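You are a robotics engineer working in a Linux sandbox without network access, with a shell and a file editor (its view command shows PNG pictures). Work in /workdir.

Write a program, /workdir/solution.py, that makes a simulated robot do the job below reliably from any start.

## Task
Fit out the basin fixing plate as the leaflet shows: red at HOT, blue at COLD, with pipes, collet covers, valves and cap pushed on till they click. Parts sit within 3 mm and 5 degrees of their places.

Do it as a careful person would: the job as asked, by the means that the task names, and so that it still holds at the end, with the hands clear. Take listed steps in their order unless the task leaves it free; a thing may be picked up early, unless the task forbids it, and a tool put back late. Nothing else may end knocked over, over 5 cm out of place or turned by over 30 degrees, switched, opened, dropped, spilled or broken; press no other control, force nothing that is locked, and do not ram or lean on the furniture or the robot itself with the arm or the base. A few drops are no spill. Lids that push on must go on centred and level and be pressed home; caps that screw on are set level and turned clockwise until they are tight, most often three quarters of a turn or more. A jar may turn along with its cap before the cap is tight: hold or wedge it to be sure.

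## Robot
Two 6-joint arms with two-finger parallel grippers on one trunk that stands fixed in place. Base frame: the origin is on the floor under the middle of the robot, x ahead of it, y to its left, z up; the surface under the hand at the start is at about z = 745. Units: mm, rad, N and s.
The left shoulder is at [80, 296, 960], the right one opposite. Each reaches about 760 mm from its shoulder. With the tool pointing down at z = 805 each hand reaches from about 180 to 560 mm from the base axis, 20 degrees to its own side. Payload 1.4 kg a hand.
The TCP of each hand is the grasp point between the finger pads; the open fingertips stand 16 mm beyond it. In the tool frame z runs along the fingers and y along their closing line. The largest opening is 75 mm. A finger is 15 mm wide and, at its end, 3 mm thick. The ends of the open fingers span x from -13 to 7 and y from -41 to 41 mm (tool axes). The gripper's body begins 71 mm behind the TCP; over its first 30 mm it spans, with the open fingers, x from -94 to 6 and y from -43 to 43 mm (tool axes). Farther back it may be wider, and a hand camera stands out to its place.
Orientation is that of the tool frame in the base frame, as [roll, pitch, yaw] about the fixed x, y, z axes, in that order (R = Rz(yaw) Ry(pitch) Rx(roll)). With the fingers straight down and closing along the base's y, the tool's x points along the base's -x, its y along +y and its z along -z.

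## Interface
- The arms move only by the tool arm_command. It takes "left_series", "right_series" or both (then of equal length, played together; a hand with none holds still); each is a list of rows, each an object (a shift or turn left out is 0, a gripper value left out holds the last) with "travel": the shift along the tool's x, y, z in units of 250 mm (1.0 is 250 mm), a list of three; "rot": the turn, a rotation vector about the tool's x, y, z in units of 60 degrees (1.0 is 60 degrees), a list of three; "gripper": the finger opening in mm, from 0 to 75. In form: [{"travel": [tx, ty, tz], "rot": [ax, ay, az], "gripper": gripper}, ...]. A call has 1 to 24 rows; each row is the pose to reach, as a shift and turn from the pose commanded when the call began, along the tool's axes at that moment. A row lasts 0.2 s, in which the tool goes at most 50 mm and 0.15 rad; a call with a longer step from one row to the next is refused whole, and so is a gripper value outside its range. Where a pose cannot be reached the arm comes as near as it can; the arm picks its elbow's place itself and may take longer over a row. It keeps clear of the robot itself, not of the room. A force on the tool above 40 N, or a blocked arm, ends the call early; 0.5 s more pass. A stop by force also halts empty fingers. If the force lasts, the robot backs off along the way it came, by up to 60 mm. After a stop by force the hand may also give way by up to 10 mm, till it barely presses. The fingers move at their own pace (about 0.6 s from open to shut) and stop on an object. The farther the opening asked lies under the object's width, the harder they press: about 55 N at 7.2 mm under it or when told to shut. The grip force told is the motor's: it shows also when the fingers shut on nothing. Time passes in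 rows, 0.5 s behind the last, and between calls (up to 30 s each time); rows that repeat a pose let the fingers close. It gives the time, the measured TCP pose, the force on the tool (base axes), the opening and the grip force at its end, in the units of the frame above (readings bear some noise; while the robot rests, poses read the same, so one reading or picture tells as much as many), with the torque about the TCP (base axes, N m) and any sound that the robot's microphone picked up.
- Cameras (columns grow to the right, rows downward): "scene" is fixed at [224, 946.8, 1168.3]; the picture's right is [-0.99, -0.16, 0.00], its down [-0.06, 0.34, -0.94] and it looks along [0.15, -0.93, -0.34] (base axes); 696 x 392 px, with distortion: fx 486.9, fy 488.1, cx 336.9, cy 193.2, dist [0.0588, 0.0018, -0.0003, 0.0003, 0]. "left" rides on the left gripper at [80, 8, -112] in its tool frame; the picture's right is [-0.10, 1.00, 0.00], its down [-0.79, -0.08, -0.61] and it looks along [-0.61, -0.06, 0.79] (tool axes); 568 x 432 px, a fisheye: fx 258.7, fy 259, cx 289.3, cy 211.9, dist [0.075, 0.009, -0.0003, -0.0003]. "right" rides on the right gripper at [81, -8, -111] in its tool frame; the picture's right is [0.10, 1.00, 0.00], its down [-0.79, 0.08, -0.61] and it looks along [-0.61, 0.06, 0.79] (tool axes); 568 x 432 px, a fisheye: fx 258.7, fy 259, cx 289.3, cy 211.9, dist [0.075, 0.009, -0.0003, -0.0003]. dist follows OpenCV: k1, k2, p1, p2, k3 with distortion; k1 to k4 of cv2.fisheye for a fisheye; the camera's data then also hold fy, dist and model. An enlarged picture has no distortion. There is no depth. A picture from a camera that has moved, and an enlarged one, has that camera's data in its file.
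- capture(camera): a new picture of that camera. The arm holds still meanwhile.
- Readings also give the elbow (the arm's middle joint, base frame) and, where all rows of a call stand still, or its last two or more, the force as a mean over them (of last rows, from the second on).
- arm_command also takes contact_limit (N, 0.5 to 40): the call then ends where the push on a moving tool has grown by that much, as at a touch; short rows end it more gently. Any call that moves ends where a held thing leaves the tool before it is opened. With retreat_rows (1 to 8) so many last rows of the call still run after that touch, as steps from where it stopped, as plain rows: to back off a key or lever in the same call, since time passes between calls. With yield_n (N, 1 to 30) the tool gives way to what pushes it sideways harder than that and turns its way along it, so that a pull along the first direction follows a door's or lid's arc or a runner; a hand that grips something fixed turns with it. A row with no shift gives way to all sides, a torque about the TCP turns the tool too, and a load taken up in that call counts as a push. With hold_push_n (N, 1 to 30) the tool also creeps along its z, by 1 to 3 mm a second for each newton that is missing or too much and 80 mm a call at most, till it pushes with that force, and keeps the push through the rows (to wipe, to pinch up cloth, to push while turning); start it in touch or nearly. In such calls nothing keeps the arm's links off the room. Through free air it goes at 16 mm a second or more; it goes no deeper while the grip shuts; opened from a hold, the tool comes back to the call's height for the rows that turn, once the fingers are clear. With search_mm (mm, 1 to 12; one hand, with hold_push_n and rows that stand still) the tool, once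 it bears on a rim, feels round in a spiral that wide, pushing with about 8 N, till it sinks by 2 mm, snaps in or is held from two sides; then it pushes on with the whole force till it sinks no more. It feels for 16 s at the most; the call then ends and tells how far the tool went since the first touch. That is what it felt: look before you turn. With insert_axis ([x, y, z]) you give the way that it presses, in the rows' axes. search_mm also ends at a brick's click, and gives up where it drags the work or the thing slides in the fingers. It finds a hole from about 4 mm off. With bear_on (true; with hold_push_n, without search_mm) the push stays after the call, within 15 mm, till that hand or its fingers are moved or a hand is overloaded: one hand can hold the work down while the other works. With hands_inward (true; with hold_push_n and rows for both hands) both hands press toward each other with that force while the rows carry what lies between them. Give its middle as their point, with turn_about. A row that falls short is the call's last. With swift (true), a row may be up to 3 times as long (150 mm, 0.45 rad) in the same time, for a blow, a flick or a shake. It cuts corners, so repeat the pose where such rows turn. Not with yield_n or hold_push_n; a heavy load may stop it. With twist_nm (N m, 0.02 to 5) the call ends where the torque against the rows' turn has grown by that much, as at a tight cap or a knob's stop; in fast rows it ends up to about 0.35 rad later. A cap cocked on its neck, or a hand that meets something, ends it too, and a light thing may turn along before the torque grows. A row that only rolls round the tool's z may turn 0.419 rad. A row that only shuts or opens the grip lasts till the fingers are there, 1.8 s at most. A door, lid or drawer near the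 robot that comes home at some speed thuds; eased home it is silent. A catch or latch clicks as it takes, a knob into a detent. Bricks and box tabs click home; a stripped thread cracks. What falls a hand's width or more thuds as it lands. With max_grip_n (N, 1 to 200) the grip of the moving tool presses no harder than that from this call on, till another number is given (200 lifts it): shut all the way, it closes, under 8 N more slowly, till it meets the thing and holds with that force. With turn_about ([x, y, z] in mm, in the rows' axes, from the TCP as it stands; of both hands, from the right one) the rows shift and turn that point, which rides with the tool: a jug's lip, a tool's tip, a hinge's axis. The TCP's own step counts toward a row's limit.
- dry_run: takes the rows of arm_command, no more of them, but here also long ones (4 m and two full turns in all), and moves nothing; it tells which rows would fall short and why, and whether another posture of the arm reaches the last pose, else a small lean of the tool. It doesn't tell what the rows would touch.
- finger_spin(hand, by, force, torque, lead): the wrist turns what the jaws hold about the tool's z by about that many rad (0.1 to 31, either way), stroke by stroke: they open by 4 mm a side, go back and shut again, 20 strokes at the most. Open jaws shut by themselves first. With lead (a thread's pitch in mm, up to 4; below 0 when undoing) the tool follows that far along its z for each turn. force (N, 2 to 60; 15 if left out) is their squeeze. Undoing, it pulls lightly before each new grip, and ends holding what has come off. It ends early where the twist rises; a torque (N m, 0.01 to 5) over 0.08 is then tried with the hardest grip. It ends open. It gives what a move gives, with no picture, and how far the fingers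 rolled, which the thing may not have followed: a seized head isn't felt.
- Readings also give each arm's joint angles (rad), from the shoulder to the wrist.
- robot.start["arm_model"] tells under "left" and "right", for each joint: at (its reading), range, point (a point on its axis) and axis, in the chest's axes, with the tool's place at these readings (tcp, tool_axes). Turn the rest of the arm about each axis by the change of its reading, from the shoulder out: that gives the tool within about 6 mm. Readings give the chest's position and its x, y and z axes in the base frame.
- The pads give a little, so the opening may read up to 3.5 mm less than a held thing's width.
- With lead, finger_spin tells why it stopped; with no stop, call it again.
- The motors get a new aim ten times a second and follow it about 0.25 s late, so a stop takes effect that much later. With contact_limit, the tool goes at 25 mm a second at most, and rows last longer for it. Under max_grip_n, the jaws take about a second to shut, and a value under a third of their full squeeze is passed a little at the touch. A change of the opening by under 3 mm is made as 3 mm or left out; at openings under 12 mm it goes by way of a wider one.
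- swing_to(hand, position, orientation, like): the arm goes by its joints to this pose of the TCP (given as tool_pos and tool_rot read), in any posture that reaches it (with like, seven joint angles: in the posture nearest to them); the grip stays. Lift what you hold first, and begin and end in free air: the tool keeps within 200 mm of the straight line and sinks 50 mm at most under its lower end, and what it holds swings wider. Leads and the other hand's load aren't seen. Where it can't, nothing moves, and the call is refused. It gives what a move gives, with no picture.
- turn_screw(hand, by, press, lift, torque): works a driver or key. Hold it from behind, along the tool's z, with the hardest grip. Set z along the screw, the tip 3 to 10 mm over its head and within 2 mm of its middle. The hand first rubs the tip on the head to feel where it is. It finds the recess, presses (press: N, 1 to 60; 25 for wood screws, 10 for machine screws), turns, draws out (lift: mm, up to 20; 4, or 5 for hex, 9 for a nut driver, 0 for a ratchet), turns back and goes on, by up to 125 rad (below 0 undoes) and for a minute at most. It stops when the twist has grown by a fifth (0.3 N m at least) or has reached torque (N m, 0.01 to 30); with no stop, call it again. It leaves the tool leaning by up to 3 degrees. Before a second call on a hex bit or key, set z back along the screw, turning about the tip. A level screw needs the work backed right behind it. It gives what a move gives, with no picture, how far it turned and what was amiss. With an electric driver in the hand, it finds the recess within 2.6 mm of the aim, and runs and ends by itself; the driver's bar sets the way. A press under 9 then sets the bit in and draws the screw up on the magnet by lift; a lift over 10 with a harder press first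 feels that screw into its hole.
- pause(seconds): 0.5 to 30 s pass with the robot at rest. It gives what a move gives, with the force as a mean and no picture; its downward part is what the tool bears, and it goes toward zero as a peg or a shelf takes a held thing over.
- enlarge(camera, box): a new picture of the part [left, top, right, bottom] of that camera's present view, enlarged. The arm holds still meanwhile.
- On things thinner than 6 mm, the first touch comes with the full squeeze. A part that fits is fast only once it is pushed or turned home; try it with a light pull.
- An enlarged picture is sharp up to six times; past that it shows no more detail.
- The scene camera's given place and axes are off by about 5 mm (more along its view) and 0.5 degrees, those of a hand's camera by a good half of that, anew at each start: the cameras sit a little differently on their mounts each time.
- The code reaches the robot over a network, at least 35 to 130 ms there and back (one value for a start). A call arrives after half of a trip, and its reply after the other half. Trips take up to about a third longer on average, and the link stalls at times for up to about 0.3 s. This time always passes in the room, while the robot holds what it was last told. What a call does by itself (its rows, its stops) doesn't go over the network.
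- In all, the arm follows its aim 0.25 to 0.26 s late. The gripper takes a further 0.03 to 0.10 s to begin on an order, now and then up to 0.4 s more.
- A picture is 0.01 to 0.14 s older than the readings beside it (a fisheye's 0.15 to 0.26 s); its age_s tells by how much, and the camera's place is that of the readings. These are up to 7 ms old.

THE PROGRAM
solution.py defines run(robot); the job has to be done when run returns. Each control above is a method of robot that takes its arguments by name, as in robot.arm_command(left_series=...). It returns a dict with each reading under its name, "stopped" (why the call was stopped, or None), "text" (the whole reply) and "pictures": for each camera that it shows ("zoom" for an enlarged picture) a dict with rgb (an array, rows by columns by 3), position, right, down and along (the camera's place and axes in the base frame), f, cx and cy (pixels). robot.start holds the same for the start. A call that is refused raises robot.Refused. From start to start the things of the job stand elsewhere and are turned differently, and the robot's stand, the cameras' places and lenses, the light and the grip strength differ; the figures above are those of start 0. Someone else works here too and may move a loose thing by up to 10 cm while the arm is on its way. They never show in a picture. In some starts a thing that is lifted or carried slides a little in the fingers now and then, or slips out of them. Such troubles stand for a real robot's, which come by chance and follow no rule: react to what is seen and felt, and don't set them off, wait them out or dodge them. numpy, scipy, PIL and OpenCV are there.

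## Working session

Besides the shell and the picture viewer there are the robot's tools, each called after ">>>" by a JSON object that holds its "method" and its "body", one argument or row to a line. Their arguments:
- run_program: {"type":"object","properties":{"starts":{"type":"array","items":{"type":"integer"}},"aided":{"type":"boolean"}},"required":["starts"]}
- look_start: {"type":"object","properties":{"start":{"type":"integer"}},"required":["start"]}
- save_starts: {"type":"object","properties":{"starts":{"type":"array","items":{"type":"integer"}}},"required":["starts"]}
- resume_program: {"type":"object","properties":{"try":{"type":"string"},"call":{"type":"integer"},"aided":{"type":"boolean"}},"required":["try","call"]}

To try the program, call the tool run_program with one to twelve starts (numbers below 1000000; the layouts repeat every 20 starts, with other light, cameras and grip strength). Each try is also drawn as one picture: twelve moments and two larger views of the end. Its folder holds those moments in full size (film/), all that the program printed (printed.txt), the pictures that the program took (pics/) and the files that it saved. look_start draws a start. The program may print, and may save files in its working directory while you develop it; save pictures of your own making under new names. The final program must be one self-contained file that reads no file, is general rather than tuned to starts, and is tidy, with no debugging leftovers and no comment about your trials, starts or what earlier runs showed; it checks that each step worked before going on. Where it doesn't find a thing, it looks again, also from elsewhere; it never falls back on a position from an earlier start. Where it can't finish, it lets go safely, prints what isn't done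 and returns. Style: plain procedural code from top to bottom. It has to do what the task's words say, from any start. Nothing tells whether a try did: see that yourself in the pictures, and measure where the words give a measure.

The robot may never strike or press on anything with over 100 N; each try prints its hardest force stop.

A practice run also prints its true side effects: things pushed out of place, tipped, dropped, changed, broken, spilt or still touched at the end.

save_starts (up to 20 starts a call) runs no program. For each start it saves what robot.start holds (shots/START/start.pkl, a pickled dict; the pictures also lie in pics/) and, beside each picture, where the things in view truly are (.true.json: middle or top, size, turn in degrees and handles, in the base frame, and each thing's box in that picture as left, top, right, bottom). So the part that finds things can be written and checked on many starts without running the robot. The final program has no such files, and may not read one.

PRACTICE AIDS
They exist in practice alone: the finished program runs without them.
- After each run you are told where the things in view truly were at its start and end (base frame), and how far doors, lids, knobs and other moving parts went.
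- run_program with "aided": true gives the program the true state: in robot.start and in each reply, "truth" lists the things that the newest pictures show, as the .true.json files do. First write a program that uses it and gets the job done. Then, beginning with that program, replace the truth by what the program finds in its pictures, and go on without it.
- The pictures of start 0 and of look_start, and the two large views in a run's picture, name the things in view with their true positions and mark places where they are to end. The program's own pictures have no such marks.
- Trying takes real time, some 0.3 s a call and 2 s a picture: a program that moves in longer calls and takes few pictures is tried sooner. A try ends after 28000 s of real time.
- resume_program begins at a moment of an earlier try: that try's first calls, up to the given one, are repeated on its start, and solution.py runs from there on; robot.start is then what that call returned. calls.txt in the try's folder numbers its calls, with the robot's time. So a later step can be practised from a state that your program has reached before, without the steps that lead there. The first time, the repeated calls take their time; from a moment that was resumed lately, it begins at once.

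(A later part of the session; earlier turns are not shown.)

```bash
cd /workdir && sed -n 965,1340p solution.py
```

```text
# ---------------------------------------------------------------- finding the plate

TINTS = ("red", "blue", "orange", "green", "plain")


def soft(value, width):
    return np.clip(0.5 + value / (2 * width), 0, 1)


def log_colours(rgb):
    """Logarithms of red over green and of green over blue."""
    logs = np.log(cv2.GaussianBlur(rgb.astype(np.float32), (0, 0), 0.7) + 6)
    return logs[..., :2] - logs[..., 1:]


def learn_casts(views):
    """Each camera's colour cast, from the grey fingers in its pictures."""
    for hand, arm in ARM.items():
        arm["cast"] = np.median(np.concatenate([log_colours(v["rgb"])[(free_of_hand(v, 0) == 0) & (v["rgb"].min(2) > 20)]
                                                for v in views if v["camera"] == hand]), axis=0)


def tints(view):
    """For each pixel how much it is of each tint, and last whether it shows anything but the hand."""
    if "tints" not in view:
        a, b = (log_colours(view["rgb"]) - ARM[view["camera"]]["cast"]).transpose(2, 0, 1)
        maps = [soft(a - b - 0.4, 0.15) * soft(a - 0.45, 0.1), soft(-a - b - 0.45, 0.15),
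                soft(a - 0.45, 0.06) * soft(b - 0.38, 0.06) * soft(0.45 - a + b, 0.15),
                soft(b - a - 0.19, 0.05) * soft(-a - 0.06, 0.04) * soft(b + 0.05, 0.05),
                soft(0.15 - a - b, 0.07) * soft(0.3 + a + b, 0.1) * soft(0.17 - abs(a - b), 0.05), np.ones_like(a)]
        view["tints"] = np.stack(maps, 2) * (free_of_hand(view, 2) > 0)[..., None]
    return view["tints"]


def tint_of(hull):
    return TINTS.index(hull["colour"] if hull["colour"] in TINTS else "plain")


def overhead(views, origin, size, height, step=2.0):
    """The tints of a level plane (rows along x, columns along y) as a mean of the views, and how well it is seen."""
    grid = np.mgrid[:size[0], :size[1]].reshape(2, -1).T * step + origin
    points = np.c_[grid, np.full(len(grid), height)]
    total = np.zeros((*size, len(TINTS) + 1), np.float32)
    for view in views:
        ray = view["T"][:3, 3] - points
        distance = np.linalg.norm(ray, axis=1)
        pixels = project(view, points)
        weight = in_picture(view, pixels) * (ray[:, 2] / distance).clip(0) * np.minimum(300 / distance, 1) ** 2
        pixels = pixels.reshape(*size, 2).clip(-9, 9999).astype(np.float32)
        total += cv2.remap(tints(view), pixels, None, cv2.INTER_NEAREST) * weight.reshape(*size, 1)
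    return total[..., :-1] / (total[..., -1:] + 0.02), total[..., -1]


def find_plate(views):
    """The plate's pose in the robot's frame, from its two labels and then from its edges."""
    origin, step, label_height = np.array([200.0, -450.0]), 2.0, 769.0
    maps = overhead(views, origin, (300, 450), label_height, step)[0]
    spots = np.mgrid[-45:46, -56:57].transpose(1, 2, 0) * step
    guesses = []
    for yaw in range(-45, 46, 5):
        x, y = (spots @ spin(np.radians(yaw) * Z)[:2, :2]).transpose(2, 0, 1)
        score = 1.0
        for tint, (x0, y0, long, wide) in (("red", (-56, PITCH, 9, 22)), ("blue", (-56, -PITCH, 9, 22)), ("plain", (-28, 0, 12, 95))):
            beyond = np.maximum(abs(x - x0) - long, abs(y - y0) - wide)
            inside, border = beyond < 0, (beyond > 3) & (beyond < 9) & (tint != "plain")
            template = inside / inside.sum() - border / max(border.sum(), 1)
            score = score * cv2.filter2D(maps[..., TINTS.index(tint)].copy(), -1, template).clip(0)
        at = origin + step * np.array(np.unravel_index(score.argmax(), score.shape))
        guesses.append((score.max(), pose((*at, label_height - 12)) @ turn(Z, yaw)))
    for score, T in sorted(guesses, key=lambda guess: -guess[0])[:6]:
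        T, found = fit_pose(PLATE, T, views, blurs=(4, 3, 3, 2, 2, 1.4, 1.4, 1, 1, 0.7, 0.7, 0.5, 0.5))
        if found > 0.33:
            return T
    return None


def level_with(points):
    """Equations that lay the board's top and the bench on the feature points."""
    def equations(T):
        local = apply(inverse(T), points)
        on_board = (abs(local[:, 0] + 20) < 140) & (abs(local[:, 1]) < 440)
        off = local[:, 2] - np.where(on_board, 0, BENCH)
        weight = 1.5 / (1 + off ** 2) * (np.hypot(local[:, 0], local[:, 1]) < 600)
        arms = np.cross(points - apply(T, BOARD["middle"]), T[:3, 2])
        return weight[:, None] * np.c_[arms, np.tile(T[:3, 2], (len(points), 1))], weight * off
    return equations


def refit_plate(views, things=()):
    """The plate has a little play between its cleats."""
    hold = near_pose(PLATE, WORLD["plate"], (0.01, 0.01, 1), (2, 2, 0.01))
    WORLD["plate"] = fit_pose(PLATE, WORLD["plate"], views, things, (1, 0.7, 0.5, 0.35), hold)[0]


def set_work_frame(views, points, plate):
    """Lays the work frame on the board; returns the feature points in it."""
    board = fit_pose(BOARD, plate, views, [(PLATE, plate)], hold=level_with(points))[0]
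    WORLD.update(base=inverse(board) @ WORLD["base"], plate=np.eye(4))
    refit_plate([placed(view) for view in views])
    return apply(inverse(board), points)


def find_leaflet(points):
    """The leaflet with its stand as an obstacle, from the feature points on its slanted face."""
    points = points[(points[:, 0] > 115) & (points[:, 0] < 420) & (abs(points[:, 1]) < 450) & (points[:, 2] > 10)]
    if len(points) < 30:
        return []
    rows, weight = np.c_[points[:, 1:], np.ones(len(points))], np.ones((len(points), 1))
    for _ in range(20):
        plane = np.linalg.lstsq(weight * rows, weight[:, 0] * points[:, 0], rcond=None)[0]
        weight = 1 / np.hypot(1, (rows @ plane - points[:, 0]) / 2)[:, None]
    face = points[weight[:, 0] > 0.5]
    middle, half, top = (face[:, 1].max() + face[:, 1].min()) / 2, np.ptp(face[:, 1]) / 2 + 30, face[:, 2].max() + 25
    back = plane[1] * top + 15
    body = shape([slabs([(z, plane[1] * z - 3, back, -half, half) for z in (BENCH, top)], "white")])
    return [(body, pose((plane[0] * middle + plane[2], middle, 0)) @ turn(Z, -np.degrees(np.arctan(plane[0]))))]


# ---------------------------------------------------------------- finding the parts

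CORNER, CELLS, CELL = np.array([-390.0, -552.0]), (190, 368), 3.0
LAYERS = np.arange(-6.0, 130, 12)
LEVELS = {0: BENCH, 1: 0.0, 2: 15.0, 3: 28.0, 7: PATCH_TOP}


def rests(kind):
    """The ways in which a part may lie about."""
    if kind == "patch":
        return [turn(Z, yaw) for yaw in range(-90, 90, 10)]
    if kind in RINGS:
        return [np.eye(4)] + [turn(Z, yaw) @ turn(Y, tilt) for tilt, last in ((30, 360), (90, 180)) for yaw in range(0, last, 45)]
    return [np.eye(4)] + [turn(Z, yaw) @ turn(Y, 90) @ turn(Z, 90) for yaw in range(0, 360, 15)]


def variants(part, T):
    """Poses that fill much the same room as T."""
    if part["kind"] == "valve":
        return [T @ turn(Z, roll) for roll in range(0, 360, 15)]
    if part["kind"] == "patch" or abs(T[2, 2]) > 0.5 and part["kind"] not in RINGS:
        return [T]
    return [T, T @ pose(2 * part["body"]["middle"]) @ turn(X, 180)]


def lowest(body, T):
    return apply(T, body["corners"])[:, 2].min()


def footing():
    """For each level, the cells where something can lie on it."""
    grid = np.mgrid[:CELLS[0], :CELLS[1]].reshape(2, -1).T * CELL + CORNER
    patch = PART["patch"]
    solid = furniture() + ([(patch["body"], patch["pose"])] if patch["pose"] is not None else [])
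    gaps = [[clearance(np.c_[grid, np.full(len(grid), z)], solid, 12) for z in (level - 3, level + 16)] for level in LEVELS.values()]
    return {layer: ((below < 0) & (above > 0)).reshape(CELLS) for layer, (below, above) in zip(LEVELS, gaps)}


def likeness(volume, body, T, layer):
    """For each cell, how well the tints round it suit the body with its middle there and its underside in that layer."""
    span = np.arange(-int(body["radius"] / CELL) - 4, int(body["radius"] / CELL) + 5) * CELL
    T = shifted(T, -apply(T, body["middle"]) * (1, 1, 0) - lowest(body, T) * Z)
    heights = np.arange(6, apply(T, body["corners"])[:, 2].max(), 12)[:len(LAYERS) - layer]
    cells = np.stack(np.meshgrid(heights, span, span, indexing="ij"), -1)[..., [1, 2, 0]]
    gaps = {tint: clearance(cells.reshape(-1, 3), [(solid([h for h in body["hulls"] if tint_of(h) == tint]), T)], 12)
            for tint in {tint_of(hull) for hull in body["hulls"]}}
    score = 0
    for tint, gap in gaps.items():
        inside, shell = gap < 0, (gap < 10) & (np.min(list(gaps.values()), axis=0) > 3)
        template = (inside / max(inside.sum(), 1) - shell / max(shell.sum(), 1)).reshape(cells.shape[:3])
        score += sum(cv2.filter2D(volume[layer + k][tint], -1, sheet) for k, sheet in enumerate(template)) / len(gaps)
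    return score


def guesses(part, volume, ground):
    """Poses at which the tints suggest the part, the likeliest places first."""
    body, others, peaks = part["body"], things(part), []
    for layer in ground:
        room = cv2.dilate(ground[layer].astype(np.uint8), np.ones([2 * int(0.7 * body["radius"] / CELL) + 1] * 2, np.uint8))
        for T in rests(part["kind"]) if room.any() else ():
            score = likeness(volume, body, T, layer) * room
            for cell in np.argwhere((score == cv2.dilate(score, np.ones((15, 15), np.uint8))) & (score > 0.15)):
                at = np.r_[CORNER + CELL * cell - apply(T, body["middle"])[:2], LEVELS[layer] - lowest(body, T)]
                peaks.append((score[tuple(cell)], cell, shifted(T, at)))
    chosen, core = [], body["middle"] + 0.6 * (body["corners"][::4] - body["middle"])
    for score, cell, T in sorted(peaks, key=lambda peak: -peak[0])[:200]:
        in_stand = T[2, 2] > 0.9 and part["kind"] not in RINGS
        if sum(abs(cell - other).max() < 8 for other, _ in chosen) < 3 and (in_stand or clearance(apply(T, core), others, 1).min() > -2):
            chosen.append((cell, T))
    return [T for _, T in chosen[:24]]


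def best_views(views, body, T, others, count=6):
    """The views that show most of a body, and from nearest."""
    points = apply(T, body["corners"][::3])
    worth = [(in_picture(v, project(v, points)) & ~hidden(points, v["T"][:3, 3], others + v["hand"])).mean()
             / np.linalg.norm(points.mean(0) - v["T"][:3, 3]) for v in views]
    return [views[k] for k in np.argsort(worth)[::-1][:count] if worth[k] > 0]


def colour_match(views, body, T):
    """How far a body at T has its own tints in the views (0 to 1), and the area (mm2 a view) that bears it out."""
    sums, evidence = np.zeros((len(TINTS), 2)), 0.0
    views = [view for view in views if view["camera"] in ARM]
    for view in views:
        eye, labels = view["T"][:3, 3], np.full(view["rgb"].shape[:2], 255, np.uint8)
        distances = np.linalg.norm(apply(T, body["middles"]) - eye, axis=1)
        for k in np.argsort(-distances):
            pixels = project(view, apply(T, body["hulls"][k]["corners"])).clip(-5000, 5000)
            cv2.fillConvexPoly(labels, cv2.convexHull(pixels.round().astype(np.int32)), tint_of(body["hulls"][k]))
        inside = labels < 255
        values, labels = tints(view)[inside], labels[inside]
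        own, shown = values[np.arange(len(labels)), labels], values[:, -1]
        area = (distances.mean() / view["focal"][0]) ** 2
        np.add.at(sums, labels, area * np.c_[own, shown])
        evidence += area * (own - shown / 2).sum() / len(views)
    shown = sums[:, 1] > 30
    return (sums[shown, 0] / sums[shown, 1]).mean() if shown.any() else 0.0, evidence


def laid_flat(part, T):
    """T made level on what it stands on or on its seat's axis, if it nearly is so. A lying pipe is rolled till its x points down."""
    body, kind = part["body"], part["kind"]
    if on_its_axis(part, T) and kind != "patch":
        seat = seat_of(part)
        return pose((*seat[:2, 3], max(T[2, 3], seat[2, 3])), aligned(T[:3, 2], Z) @ T[:3, :3])
    if kind in ("pipe", "waste") and abs(T[2, 2]) < 0.7:
        return T @ turn(Z, heading(-T[2, :2]))
    flat = nudged(T, np.r_[spin_of(aligned(T[:3, 2], np.sign(T[2, 2]) * Z)), 0, 0, 0], apply(T, body["middle"]))
    levels = np.array([BENCH, 0] + {"pipe": [CUP_FLOOR], "waste": [CUP_FLOOR], "patch": [RAIL_TOP]}.get(kind, []))
    rise = min(levels - lowest(body, flat), key=abs)
    upright, within = (0.99, 1.6) if kind in RINGS else (0.995, 3) if kind == "patch" else (0.98, 3)
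    return shifted(flat, rise * Z) if abs(T[2, 2]) > upright and abs(rise) < within else T


def near_rest(part, aim, turns, shifts):
    """Equations that keep a fit near a pose and, where the part lies low, just touching the board or the bench."""
    body = part["body"]
    near = near_pose(body, aim, turns, shifts)
    if lowest(body, aim) > 10 or part["kind"] == "patch" or aim[2, 2] > 0.95 and part["kind"] not in RINGS:
        return near

    def equations(T):
        points = apply(T, part["skin"])
        gaps = clearance(points, GROUND)
        point, (rows, wanted) = points[gaps.argmin()], near(T)
        normal = (clearance(point + 0.1 * np.eye(3), GROUND) - gaps.min()) / 0.1
        return np.vstack([rows, 10 * np.r_[np.cross(point - apply(T, body["middle"]), normal), normal]]), np.r_[wanted, -10 * gaps.min()]

    return equations


def best_variant(part, T, views, others, turns=(20, 20, 30), shifts=(10, 10, 4)):
    """Fits the likeliest variants of a pose; returns the best one and the share of its edges found."""
    body = part["body"]

    def worth(fit):
        unlikely = 0.5 * (fit[2, 2] < -0.5) + (lowest(body, fit) < lowest(body, T) - 5)
        return (edge_evidence(views, body, fit, others) + colour_match(views, body, fit)[1] / 20) * (1 - unlikely)

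    fits = [fit_pose(body, start, views, others, (1.4, 1, 0.7, 0.5, 0.4), near_rest(part, start, turns, shifts), 200)
            for start in sorted(variants(part, T), key=worth)[-3:]]
    return max(fits, key=lambda fit: worth(fit[0]))


def likelihood(part, middle):
    """How far a place is to be believed: less where the part was sought in vain, or far from where it last was."""
    far = part["last"] is not None and np.linalg.norm((middle - part["last"][:3, 3])[:2]) > 170
    return (0.85 if far else 1) * 0.75 ** sum(np.linalg.norm(middle - place) < 20 for place in part["missed"])


def spot(part, views, volume, ground):
    """The part's likeliest pose on the given ground, and how well it suits the views."""
    body, others, rough = part["body"], things(part), []
    for count, guess in enumerate(guesses(part, volume, ground)):
        if count > 3 and max((fit[0] for fit in rough), default=0) > 0.55:
            break
        near = best_views(views, body, guess, others)
        T, found = fit_pose(body, guess, near, others, (4, 3, 2, 1.4, 1, 0.6), near_pose(body, guess, (20, 20, 30), (10, 10, 4)), 100)
        colours = min(colour_match(near, body, T)[0] + 0.35, 1)
        colours *= 0.85 if part["kind"] in RINGS and T[2, 2] < 0.97 else 1
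        middle = apply(T, body["middle"])[None]
        if colours > 0.6 and clearance(middle, others)[0] > -2 and clearance(middle, WORLD["leaflet"])[0] > 20:
            colours *= likelihood(part, middle[0])
            rough.append((found * colours, colours, T, near))
    fits = [(*best_variant(part, T, near, others), colours) for _, colours, T, near in sorted(rough, key=lambda fit: -fit[0])[:2]]
    T, found, colours = max(fits, key=lambda fit: fit[1] * fit[2], default=(None, 0, 0))
    return T, found * colours


def spot_on_axis(part, views):
    """The part's likeliest pose at or on the way down to its seat, and how well it suits the views."""
    body, others = part["body"], things(part)
    starts = [seat_of(part) @ pose(up * Z) for up in np.arange(0, part["entry"] - part["seat"][2, 3], 3)]
    near = best_views(views, body, starts[0], others)
    T = max(starts, key=lambda start: edge_evidence(near, body, start, others, 1.5))
    T = fit_pose(body, T, near, others, (3, 2, 1.4), near_pose(body, T, (3, 3, 10), (2, 2, 4)))[0]
    T, found = best_variant(part, T, near, others, (3, 3, 10), (2, 2, 3))
    return T, (found - 0.08) * min(colour_match(near, body, T)[0] + 0.35, 1)


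def spot_all(parts, views):
    volume = [np.ascontiguousarray(overhead(views, CORNER, CELLS, z, CELL)[0].transpose(2, 0, 1)) for z in LAYERS]
    ground = footing()
    for part in sorted(parts, key=lambda part: -part["body"]["radius"]):
        T, score = spot(part, views, volume, {layer: ground[layer] for layer in (0, 1)})
        if score < 0.4 or part["kind"] == "patch":
            T, score = max((T, score), spot(part, views, volume, {layer: ground[layer] for layer in (2, 3, 7)}), key=lambda fit: fit[1])
        if part["last"] is not None and np.linalg.norm((part["last"] - seat_of(part))[:2, 3]) < 20:
            T, score = max((T, score), spot_on_axis(part, views), key=lambda fit: fit[1])
        part["pose"] = laid_flat(part, T) if score > 0.33 else None


# ---------------------------------------------------------------- the first look round

PARKINGS = np.array([(swing, *fold, 1.57, 0) for fold in ((-0.3, 1.7, 1.1), (-0.6, 2.3, 0.8)) for swing in (-0.9, -0.45, -1.35)])
# For the left hand, in the robot's frame: the tool's place, azimuth, tilt and roll.
LOOKS = [(380, 330, 960, 10, 0, 0), (470, 400, 910, 15, 10, -50), (500, 300, 930, 0, 15, 45), (510, 170, 920, -15, 15, 0),
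         (520, 60, 930, -30, 35, 0), (450, 60, 930, -65, 25, -40), (400, 80, 920, -25, 5, 60), (330, 150, 880, -20, 10, -60),
         (400, 230, 930, 30, 30, 20), (300, 300, 1000, 0, 25, 0)]


def look_postures(hand, shift):
    side = SIDE[hand]
    postures = [joints_for(hand, pose(np.add((x, y, z), shift) * (1, side, 1), tool_axes(side * azimuth, tilt)) @ turn(Z, side * roll))
                for x, y, z, azimuth, tilt, roll in LOOKS]
    return [q for q in postures if ease(q) > 0]


def choose_parking(hand):
    """The parked posture that keeps farthest out of the scene camera's view of the work."""
    work = np.array([(x, y, z) for x in (480, 640) for y in (-160, 40, 240) for z in (760, 900)], float)
    lines = np.linspace(work, WORLD["scene"]["T"][:3, 3], 50).reshape(-1, 3)
    ARM[hand]["parked"] = max(PARKINGS, key=lambda q: clearance(lines, arm_shapes(hand, q), 40).min())


def aim_scene_camera(robot):
    """Corrects the scene camera's pose by the plate in its picture."""
    scene, plate = WORLD["scene"], WORLD["plate"]
    scene["T"] = WORLD["base"] @ scene["T"]
    view, axes = snap(robot, "scene", apply(plate, PLATE["middle"]), 150), scene["T"][:3, :3]
    starts = [shifted(plate, axes @ (right, down, 0)) for right in range(-32, 33, 4) for down in range(-32, 33, 4)]
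    fits = [fit_pose(PLATE, T, [view], things()[1:], (2, 2, 1.4, 1, 1, 0.7, 0.5, 0.4), near_pose(PLATE, T, (1.5, 1.5, 2), (8, 8, 20), axes))
            for T in sorted(starts, key=lambda T: edge_evidence([view], PLATE, T, [], 1.5))[-4:]]
    T, found = max(fits, key=lambda fit: fit[1])
    scene.update(T=plate @ inverse(T) @ scene["T"], sure=bool(found > 0.45))


def survey(robot):
    """Looks round with both hands, learns the arms' errors and finds the plate, the leaflet and the parts."""
    views = []
    for hand in SIDE:
        choose_parking(hand)
        follow(robot, hand, joint_line(posture(hand), ARM[hand]["parked"]), rest=0)
    for shift in ((0, 0, 0), (-25, -20, 25)):
        for hand in SIDE:
            for q in look_postures(hand, shift):
                follow(robot, hand, joint_line(posture(hand), q))
                views.append(snap(robot, hand))
            follow(robot, hand, joint_line(posture(hand), ARM[hand]["parked"]), rest=0)
        points, misfit = fit_arms(views, *adjust_bundle(views))
        learn_casts(views)
        plate = find_plate(views)
        if plate is not None:
            WORLD["leaflet"] = find_leaflet(set_work_frame(views, points, plate))
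            spot_all(list(PART.values()), views)
            aim_scene_camera(robot)
            return
    raise Trouble("the fixing plate was not found")


# ---------------------------------------------------------------- planning grips and ways

TIP = 10.5
STAND_OFF = 45.0
LEEWAY = 2.0
```

```bash
cd /workdir && sed -n 1340,1665p solution.py
```

```text
LEEWAY = 2.0
SPINS = 24
PATCH_PITCH = 24.0
NOWHERE = np.full((1, 3), 1e4)
FINGER_SKIN = {side: skin(FINGERS[side], 5) for side in (1, -1)}
PALM_SKIN = {hand: skin(PALM[hand], 12) for hand in SIDE}


def hand_skin(hand, opening):
    return np.vstack([FINGER_SKIN[side] + side * opening / 2 * Y for side in (1, -1)] + [PALM_SKIN[hand]])


def room(hand, q, opening, obstacles, load=None):
    """The least gap (mm) that a posture leaves round the arm and the points it carries; less counts the farther from the tips."""
    T, links = true_tool(hand, q, 0, ARM[hand]["error"]), apply(WORLD["base"], chain(hand, q)[0][1:])
    points = hand_skin(hand, opening) if load is None else np.vstack([hand_skin(hand, opening), load])
    gaps = clearance(apply(T, points), obstacles, 32) - 0.03 * (np.linalg.norm(points * (1, 0, 1) - TIP * Z, axis=1) - 15).clip(0)
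    arm = np.vstack([np.linspace(links[0], links[1], 8), np.linspace(links[1], links[2], 3)])
    return min(gaps.min(), clearance(arm, obstacles, 70).min() - 38)


def travel(robot, hand, goal, grip=None):
    """Takes the arm by its joints to a posture or a tool pose, over whatever is in the way. Fingers narrow first and widen last."""
    regain_aim(robot, hand)
    arm, obstacles = ARM[hand], in_the_way(hand)
    start, goal = posture(hand), goal if goal.ndim == 1 else motor_angles(hand, goal)
    if ease(goal) < 0:
        raise Trouble("a place is out of reach")
    load = apply(arm["held"], skin(arm["part"]["body"], 8)) if arm["part"] else None
    narrowing = grip is not None and grip < arm["opening"]
    opening = grip if narrowing else arm["opening"]
    ends = [room(hand, q, opening, obstacles, load) for q in (start, goal)]

    def spare(corners):
        least = 99.0
        for a, b in zip(corners, corners[1:]):
            for q in np.linspace(a, b, int(abs(b - a).max() / 0.05) + 2)[1:]:
                wanted = min(18, *(0.7 * gap + 40 * abs(q - end).max() for gap, end in zip(ends, (start, goal))))
                least = min(least, room(hand, q, opening, obstacles, load) - wanted)
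                if least < -10:
                    return least
        return least

    def raised(q, by):
        return np.clip(q - by * np.array([0, 1, -0.25 * (by > 0.2), 0, 0, 0]), JOINT_LOW + 0.05, JOINT_HIGH - 0.05)

    rises = sorted(((a, b) for a in (0, 0.15, 0.3, 0.5, 0.8) for b in (0, 0.15, 0.3, 0.5, 0.8)), key=sum)
    best, most = None, -10
    for a, b in rises:
        corners = [start] + [raised(q, by) for q, by in ((start, a), (goal, b)) if by] + [goal]
        gap = spare(corners)
        if gap > most:
            best, most = corners, gap
        if gap >= 0:
            break
    if best is None:
        raise Trouble("no way is free for the arm")
    if not follow(robot, hand, [q for a, b in zip(best, best[1:]) for q in joint_line(a, b)], grip=grip if narrowing else None):
        raise Trouble("the arm was stopped on its way")
    regain_aim(robot, hand)
    if grip is not None and grip > opening + 2:
        send(robot, hand, [arm["aim"]], grip=grip)


def grasps(kind, every=False):
    """Tool poses in a part's frame. Round parts are taken across, at each lean from SPINS sides; the patch by a long edge.

    With every, they include those that only serve to pick the part up.
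    """
    if kind == "patch":
        return np.array([turn(Z, side) @ pose((-39, along, 6)) @ turn(Z, slant) @ turn(Y, 90) @ turn(Z, roll)
                         for side in (0, 180) for along in range(-75, 76, 15) for slant in range(-40, 41, 10) for roll in (90, -90)])
    first, last = ((-90, 90) if every else (-30, 45)) if kind in RINGS else (-150, 150) if every else (-127.5, 127.5)
    heights, result = range(8, 81, 8) if every and kind in ("pipe", "waste") else GRIP_HEIGHTS[kind], []
    for lean in np.arange(first, last + 1, 7.5):
        least = 1.6 + 5.5 * np.cos(np.radians(lean)) + 6.2 * abs(np.sin(np.radians(lean)))
        sides = [pose(axes=tool_axes(360 * k / SPINS, lean)) @ pose(-TIP * Z) for k in range(SPINS)]
        result += [shifted(side, max(height, least) * Z) for height in heights for side in sides]
    return np.array(result)


def is_low_patch(part, T):
    return part["kind"] == "patch" and T[2, 3] < BLOCK_TOP - 10


def tipped(T, grasp, edge):
    """The patch at T with its gripped side turned up about the near (-1) or the far (1) lower edge."""
    side = -np.sign(grasp[0, 3])
    return T @ pose(45 * edge * side * X) @ turn(Y, side * PATCH_PITCH) @ pose(-45 * edge * side * X)


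def reach_pose(part, T, grasp):
    """The tool's pose for taking a part at T. For a low patch it is pitched, with the lower finger just under the edge."""
    return tipped(T, grasp, -1) @ pose(7 * Z) @ grasp if is_low_patch(part, T) else T @ grasp


def opening_for(part, taking):
    return min(WIDTH[part["kind"]] + (20 if taking and part["kind"] != "waste" else 12), 75)


def rise_for(part, T):
    """How far a part at T has to be lifted straight up to be free."""
    if on_its_axis(part, T):
        return max(part["entry"] - T[2, 3], 0) + 30
    return 50.0 if part["kind"] == "patch" else 42.0


def grip_room(hand, part, T, grasp, taking, obstacles):
    """The room to spare (mm) for coming to a part at T, and for lifting it from there; below zero it cuts into the margins."""
    at, opening, spare = reach_pose(part, T, grasp), opening_for(part, taking), 4.0
    shut = tipped(T, grasp, 1) @ grasp if is_low_patch(part, T) else at
    itself, margin = ([], 1.5) if part["kind"] == "patch" else ([(part["body"], T)], 3.5)
    coming = [(at, 0.7), (shifted(at, 3 * Z), margin)] + [(at @ pose(-back * Z), margin) for back in (15, 30, STAND_OFF)]
    checks = [(place, wanted, opening, itself) for place, wanted in coming]
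    checks += [(shifted(shut, share * rise_for(part, T) * Z), 3.5, WIDTH[part["kind"]], []) for share in (0.33, 0.66, 1)]
    for k, (place, wanted, width, more) in enumerate(checks):
        q = motor_angles(hand, place)
        gap = room(hand, q, width, obstacles + more) - wanted + part["margin_cut"] if ease(q) > 0.04 else -np.inf
        if gap < -2 * LEEWAY:
            return gap
        spare = min(spare, gap) if 0 < k < len(coming) or gap < 0 else spare
    return spare


def out_of_sight(hand, part, grasp, obstacles):
    """The share of a part that other things hide from the hand's camera as it comes for this grip."""
    camera = reach_pose(part, part["pose"], grasp) @ pose(-STAND_OFF * Z) @ ARM[hand]["mount"]
    return hidden(apply(part["pose"], part["skin"][::7]), camera[:3, 3], obstacles).mean()


def tightness(spare):
    """The cost of a grip with this room to spare."""
    return 0.3 * (4 - spare) + 2.5 * max(-spare, 0) if spare > -LEEWAY else np.inf


def free_spots(part, avoid=NOWHERE):
    """Level places in front of the robot with nothing near them, nor any of the points to avoid."""
    grid = apply(WORLD["base"], np.c_[np.mgrid[270:500:20, -440:441:20].reshape(2, -1).T, np.zeros(12 * 45)])
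    others, spots = things(part), []
    inward = np.minimum(140 - abs(grid[:, 0] + 20), 440 - abs(grid[:, 1]))
    grid[:, 2] = np.where(inward > 0, 0, BENCH)
    tall = [(solid(body["hulls"][1:]), T) if body is BOARD else (body, T) for body, T in others if body is not BENCH_TOP]
    gap = np.minimum(clearance(grid + 6 * Z, tall, 110), np.linalg.norm(grid[:, None, :2] - avoid[:, :2], axis=2).min(1))
    level = (abs(inward) > (24 if part["body"]["radius"] < 30 else 36)) & (abs(grid[:, 1]) < 470)
    for k in np.argsort(-gap):
        if level[k] and gap[k] > 52 and all(np.linalg.norm(grid[k] - other) > 55 for other in spots):
            spots.append(grid[k])
    return spots[:36]


def set_on(body, T, place):
    """T shifted so that the body stands on a place, with its middle above it."""
    return shifted(T, place - apply(T, body["middle"]) * (1, 1, 0) - lowest(body, T) * Z)


def stopovers(part):
    """Poses in which a part can be set down on its way: each with whether it may be turned about its axis, and a cost."""
    kind, result = part["kind"], []
    lying = [turn(Y, 85) @ turn(Z, roll) for roll in (90, -90)] if kind == "valve" else [turn(Y, 90)]
    for place in free_spots(part) if kind != "patch" else ():
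        if kind != "pipe":
            result.append((pose(place), True, 0.0))
        if kind not in RINGS and part["pose"][2, 2] < 0.7:
            result += [(set_on(part["body"], turn(Z, yaw) @ rest, place), False, 1.0) for yaw in range(0, 360, 30) for rest in lying]
    return result


def posture_costs(part, tools):
    """For each hand and tool pose, a cost by the arm's posture and by mishaps there with this part; infinite where it cannot be."""
    outline = np.array([(-94, 0, -58, 1), (97, 0, -112, 1), (0, 43, -71, 1), (0, -43, -71, 1), (-44, 0, -200, 1), (-125, 0, -200, 1)], float)
    ahead, above = inverse(WORLD["base"])[0] @ tools @ outline.T, tools[:, 2] @ outline.T
    plinth = apply(WORLD["base"], PLINTH["corners"])[:, 2].max()
    clear = (above > np.where(ahead > PLINTH["corners"][:, 0].max(), BENCH, plinth)).all(1)
    costs = np.full((2, len(tools)), np.inf)
    for k, hand in enumerate(SIDE):
        error = ARM[hand]["error"]
        q = joints_for(hand, inverse(true_base(hand, error)) @ tools[clear]) - error[:6]
        cost = 4 * (0.35 - ease(q)).clip(0) + 0.3 * (q[:, 4] - np.pi / 2) ** 2 + 0.05 * q[:, 5] ** 2
        costs[k, clear] = np.where(ease(q) > 0.07 + 0.02 * WEIGHT[part["kind"]], cost, np.inf)
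    for at in part["mishaps"]:
        costs += 2 * ((tools[:, :3, 2] @ at[:3, 2] > 0.96) & (np.linalg.norm(tools[:, :3, 3] - at[:3, 3], axis=1) < 70))
    closing_slope, tilt = abs(tools[:, 2, 1]), np.arccos(-tools[:, 2, 2].clip(-1, 1))
    return costs + (0 if part["kind"] == "patch" else 3 * closing_slope ** 2 + 0.5 * tilt ** 2)


def grip_costs(part, T, options):
    """The same for each hand and grasp of a part at T."""
    return posture_costs(part, np.array([reach_pose(part, T, grasp) for grasp in options]) if part["kind"] == "patch" else T @ options)


def cheapest(costs, spare):
    """The index of the least cost once the tightness that spare(index) tells is added, or None."""
    best, least = None, np.inf
    for flat in np.argsort(costs, axis=None)[:3000]:
        index = np.unravel_index(flat, costs.shape)
        if costs[index] >= least:
            break
        cost = costs[index] + tightness(spare(*index))
        if cost < least:
            best, least = index, cost
    return best


def plan_pick_up(part, obstacles):
    """The best hand and grasp for just picking a part up, or None."""
    options, T, hands = grasps(part["kind"], every=True), part["pose"], list(SIDE)
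    best = cheapest(grip_costs(part, T, options), lambda h, g: grip_room(hands[h], part, T, options[g], True, obstacles))
    return best and (hands[best[0]], options[best[1]])


def plan_lay_down(hand, avoid):
    """A pose on a free spot at which the part in the hand can be let go, to tip over as little as may be."""
    part, held = ARM[hand]["part"], ARM[hand]["held"]
    body, kind, grasp, obstacles = part["body"], part["kind"], inverse(held), things()
    if kind == "patch":
        turns, tips = [tipped(np.eye(4), grasp, 1)], [PATCH_PITCH]
    else:
        turns = [pose(axes=tool_axes(0, tilt)) @ held for tilt in range(-90, 91, 3)]
        tilts = [angle(T[:3, 2], Z) for T in turns]
        tips = [tilt if kind in RINGS or tilt < 2.5 and kind != "pipe" else 8 + abs(tilt - 90) for tilt in tilts]
    ways = [(set_on(body, turn(Z, yaw) @ T, np.zeros(3)), tip) for T, tip in zip(turns, tips) if tip < 50 for yaw in range(0, 360, 15)]
    places = [(shifted(T, place), 0.1 * tip + 0.04 * k) for k, place in enumerate(free_spots(part, avoid)) for T, tip in ways]
    places += [(tipped(part["last"] @ turn(Z, yaw), grasp, 1), -9) for yaw in (0, 180) if kind == "patch"]

    def spare(k):
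        T = places[k][0]
        postures = [motor_angles(hand, at) for at in (T @ grasp, T @ grasp @ pose(-STAND_OFF * Z), shifted(T @ grasp, 50 * Z))]
        gaps = [room(hand, q, opening_for(part, True), obstacles) if ease(q) > 0.04 else -np.inf for q in postures]
        return min(gaps[0] - 0.7, min(gaps[1:]) - 5, clearance(apply(T, part["skin"]) + 4 * Z, obstacles).min() - 3)

    tools = np.array([T for T, _ in places]).reshape(-1, 4, 4) @ grasp
    best = cheapest(posture_costs(part, tools)[list(SIDE).index(hand)] + [cost for _, cost in places], spare)
    if best is None:
        raise Trouble(f"there is no place to put the {part['name']} down")
    return places[best[0]][0]


def plan(part, obstacles):
    """The first leg (hand, grasp, where to) of the cheapest way, by stopovers if need be, to get a part to its seat; or None.

    The room for a grip is checked only once a way uses it. Till then the grip counts as doubtful, more so round by round.
    """
    kind, options, started = part["kind"], grasps(part["kind"]), on_its_axis(part, part["pose"])
    seats = [(seat_of(part) @ turn(Z, yaw), kind not in ("valve", "patch"), 0.0) for yaw in ((0, 180) if kind == "patch" else (0,))]
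    places = [(part["pose"], False, 0.0)] + seats + ([] if started else stopovers(part))
    costs = np.stack([grip_costs(part, T, options) + extra for T, _, extra in places], 1)
    lean = np.degrees(np.arccos(-options[:, 2, 2].clip(-1, 1)))
    if kind == "patch":
        costs[:, 0] += (options[:, 1, 3] / 60) ** 2 + 2 * options[:, 1, 2] ** 2
    elif kind in CLICKING:
        costs[:, 1] += 0.03 * (GRIP_HEIGHTS[kind][0] - (options @ (0, 0, TIP, 1))[:, 2]).clip(0)
        costs[:, 1] += 2 * (options[:, 2, 0] > 0) + (lean / 45) ** 2 + np.where(lean > 46, np.inf if kind == "valve" or started else 6, 0)
    index = np.arange(len(options))
    nodes = [(p, k) for p, (_, round_, _) in enumerate(places) for k in range(SPINS if round_ else 1)]
    place = np.array([p for p, _ in nodes])
    grasp = np.array([index - index % SPINS + (index + k) % SPINS if k else index for _, k in nodes])
    goals, checked = (place > 0) & (place <= len(seats)), np.zeros(costs.shape, bool)

    def check(h, p, g):
        if not checked[h, p, g] and np.isfinite(costs[h, p, g]):
            spare = grip_room(list(SIDE)[h], part, places[p][0], options[g], not 0 < p <= len(seats), obstacles)
            costs[h, p, g] += tightness(spare) if p or started or kind == "patch" or spare > -1 else np.inf
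            if not p and np.isfinite(costs[h, p, g]):
                costs[h, p, g] += 5 * out_of_sight(list(SIDE)[h], part, options[g], obstacles) ** 2
        checked[h, p, g] = True

    for h, p, g in np.argwhere(np.isfinite(costs[:, :1 + len(seats)])):
        check(h, p, g)
    for doubt in np.arange(1, 5, 0.01):
        table = (costs + doubt * ~checked).astype(np.float32)[:, place[:, None], grasp]
        to_go = np.where(goals, 0, np.inf).astype(np.float32)
        for _ in range(3):
            holding = (table + to_go[:, None])[:, 1:].min(1)
            to_go = np.where(goals, 0, 3 + (table + holding[:, None]).min((0, 2)))
        if not np.isfinite(to_go[0]):
            return None
        node, legs = 0, []
        while not goals[node]:
            h, g = np.unravel_index((table[:, node] + holding).argmin(), holding.shape)
            after = 1 + (table[h, 1:, g] + to_go[1:]).argmin()
            legs, node = legs + [(h, g, node, after)], after
        steps = [(h, place[n], grasp[n, g]) for h, g, *ends in legs for n in ends]
        if all(checked[step] for step in steps):
            h, g, _, after = legs[0]
            return list(SIDE)[h], options[g], places[place[after]][0] @ turn(Z, 360 * nodes[after][1] / SPINS)
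        for step in steps:
            check(*step)
    return None


def plan_handover(part, obstacles):
    """A way for the patch from one hand to the other: hand, grasp, the place in the air, the other's grasp and the seat."""
    options = grasps("patch")
    off_centre = (options[:, 1, 3] / 90) ** 2 + options[:, 1, 2] ** 2
    seats = [seat_of(part) @ turn(Z, yaw) for yaw in (0, 180)]

    def usable(T, taking):
        costs = grip_costs(part, T, options) + off_centre
        for h, g in np.argwhere(np.isfinite(costs)):
            costs[h, g] += tightness(grip_room(list(SIDE)[h], part, T, options[g], taking, obstacles))
        return costs

    taking, placing = usable(part["pose"], True), np.array([usable(seat, False) for seat in seats])
    places = [WORLD["base"] @ pose((x, y, 1010)) @ turn(Z, yaw) for x in (500, 550) for y in (-80, 0, 80) for yaw in range(0, 360, 30)]
    holding = np.array([grip_costs(part, T, options) for T in places])
    ways = []
    for h, hand in enumerate(SIDE):
        first, second = (np.flatnonzero(np.isfinite(costs)) for costs in (taking[h], placing[:, 1 - h].min(0)))
        air = holding[:, h][:, first, None] + holding[:, 1 - h][:, None, second]
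        total = air.min(0) + taking[h, first, None] + placing[:, 1 - h, second].min(0)
        ways += [(total[a, b], hand, first[a], second[b], air[:, a, b].argmin()) for a, b in np.argwhere(np.isfinite(total))]
    for _, hand, first, second, place in sorted(ways):
        other, T = OTHER[hand], places[place]
        if all(clearance(apply(options[second] @ pose(-coming * Z), hand_skin(other, 50)),
                         hand_shapes(hand, options[first] @ pose(-leaving * Z), 50)).min() > 15
               for coming, leaving in ((0, 0), (STAND_OFF, 0), (0, STAND_OFF))):
            if min(grip_room(who, part, T, options[g], True, obstacles) for who, g in ((hand, first), (other, second))) >= 0:
                return hand, options[first], T, options[second], seats[placing[:, list(SIDE).index(other), second].argmin()]
    return None


def plan_leg(part, obstacles):
    return plan(part, obstacles) or (plan_handover(part, obstacles) if part["kind"] == "patch" else None)


# ---------------------------------------------------------------- looking at parts
```

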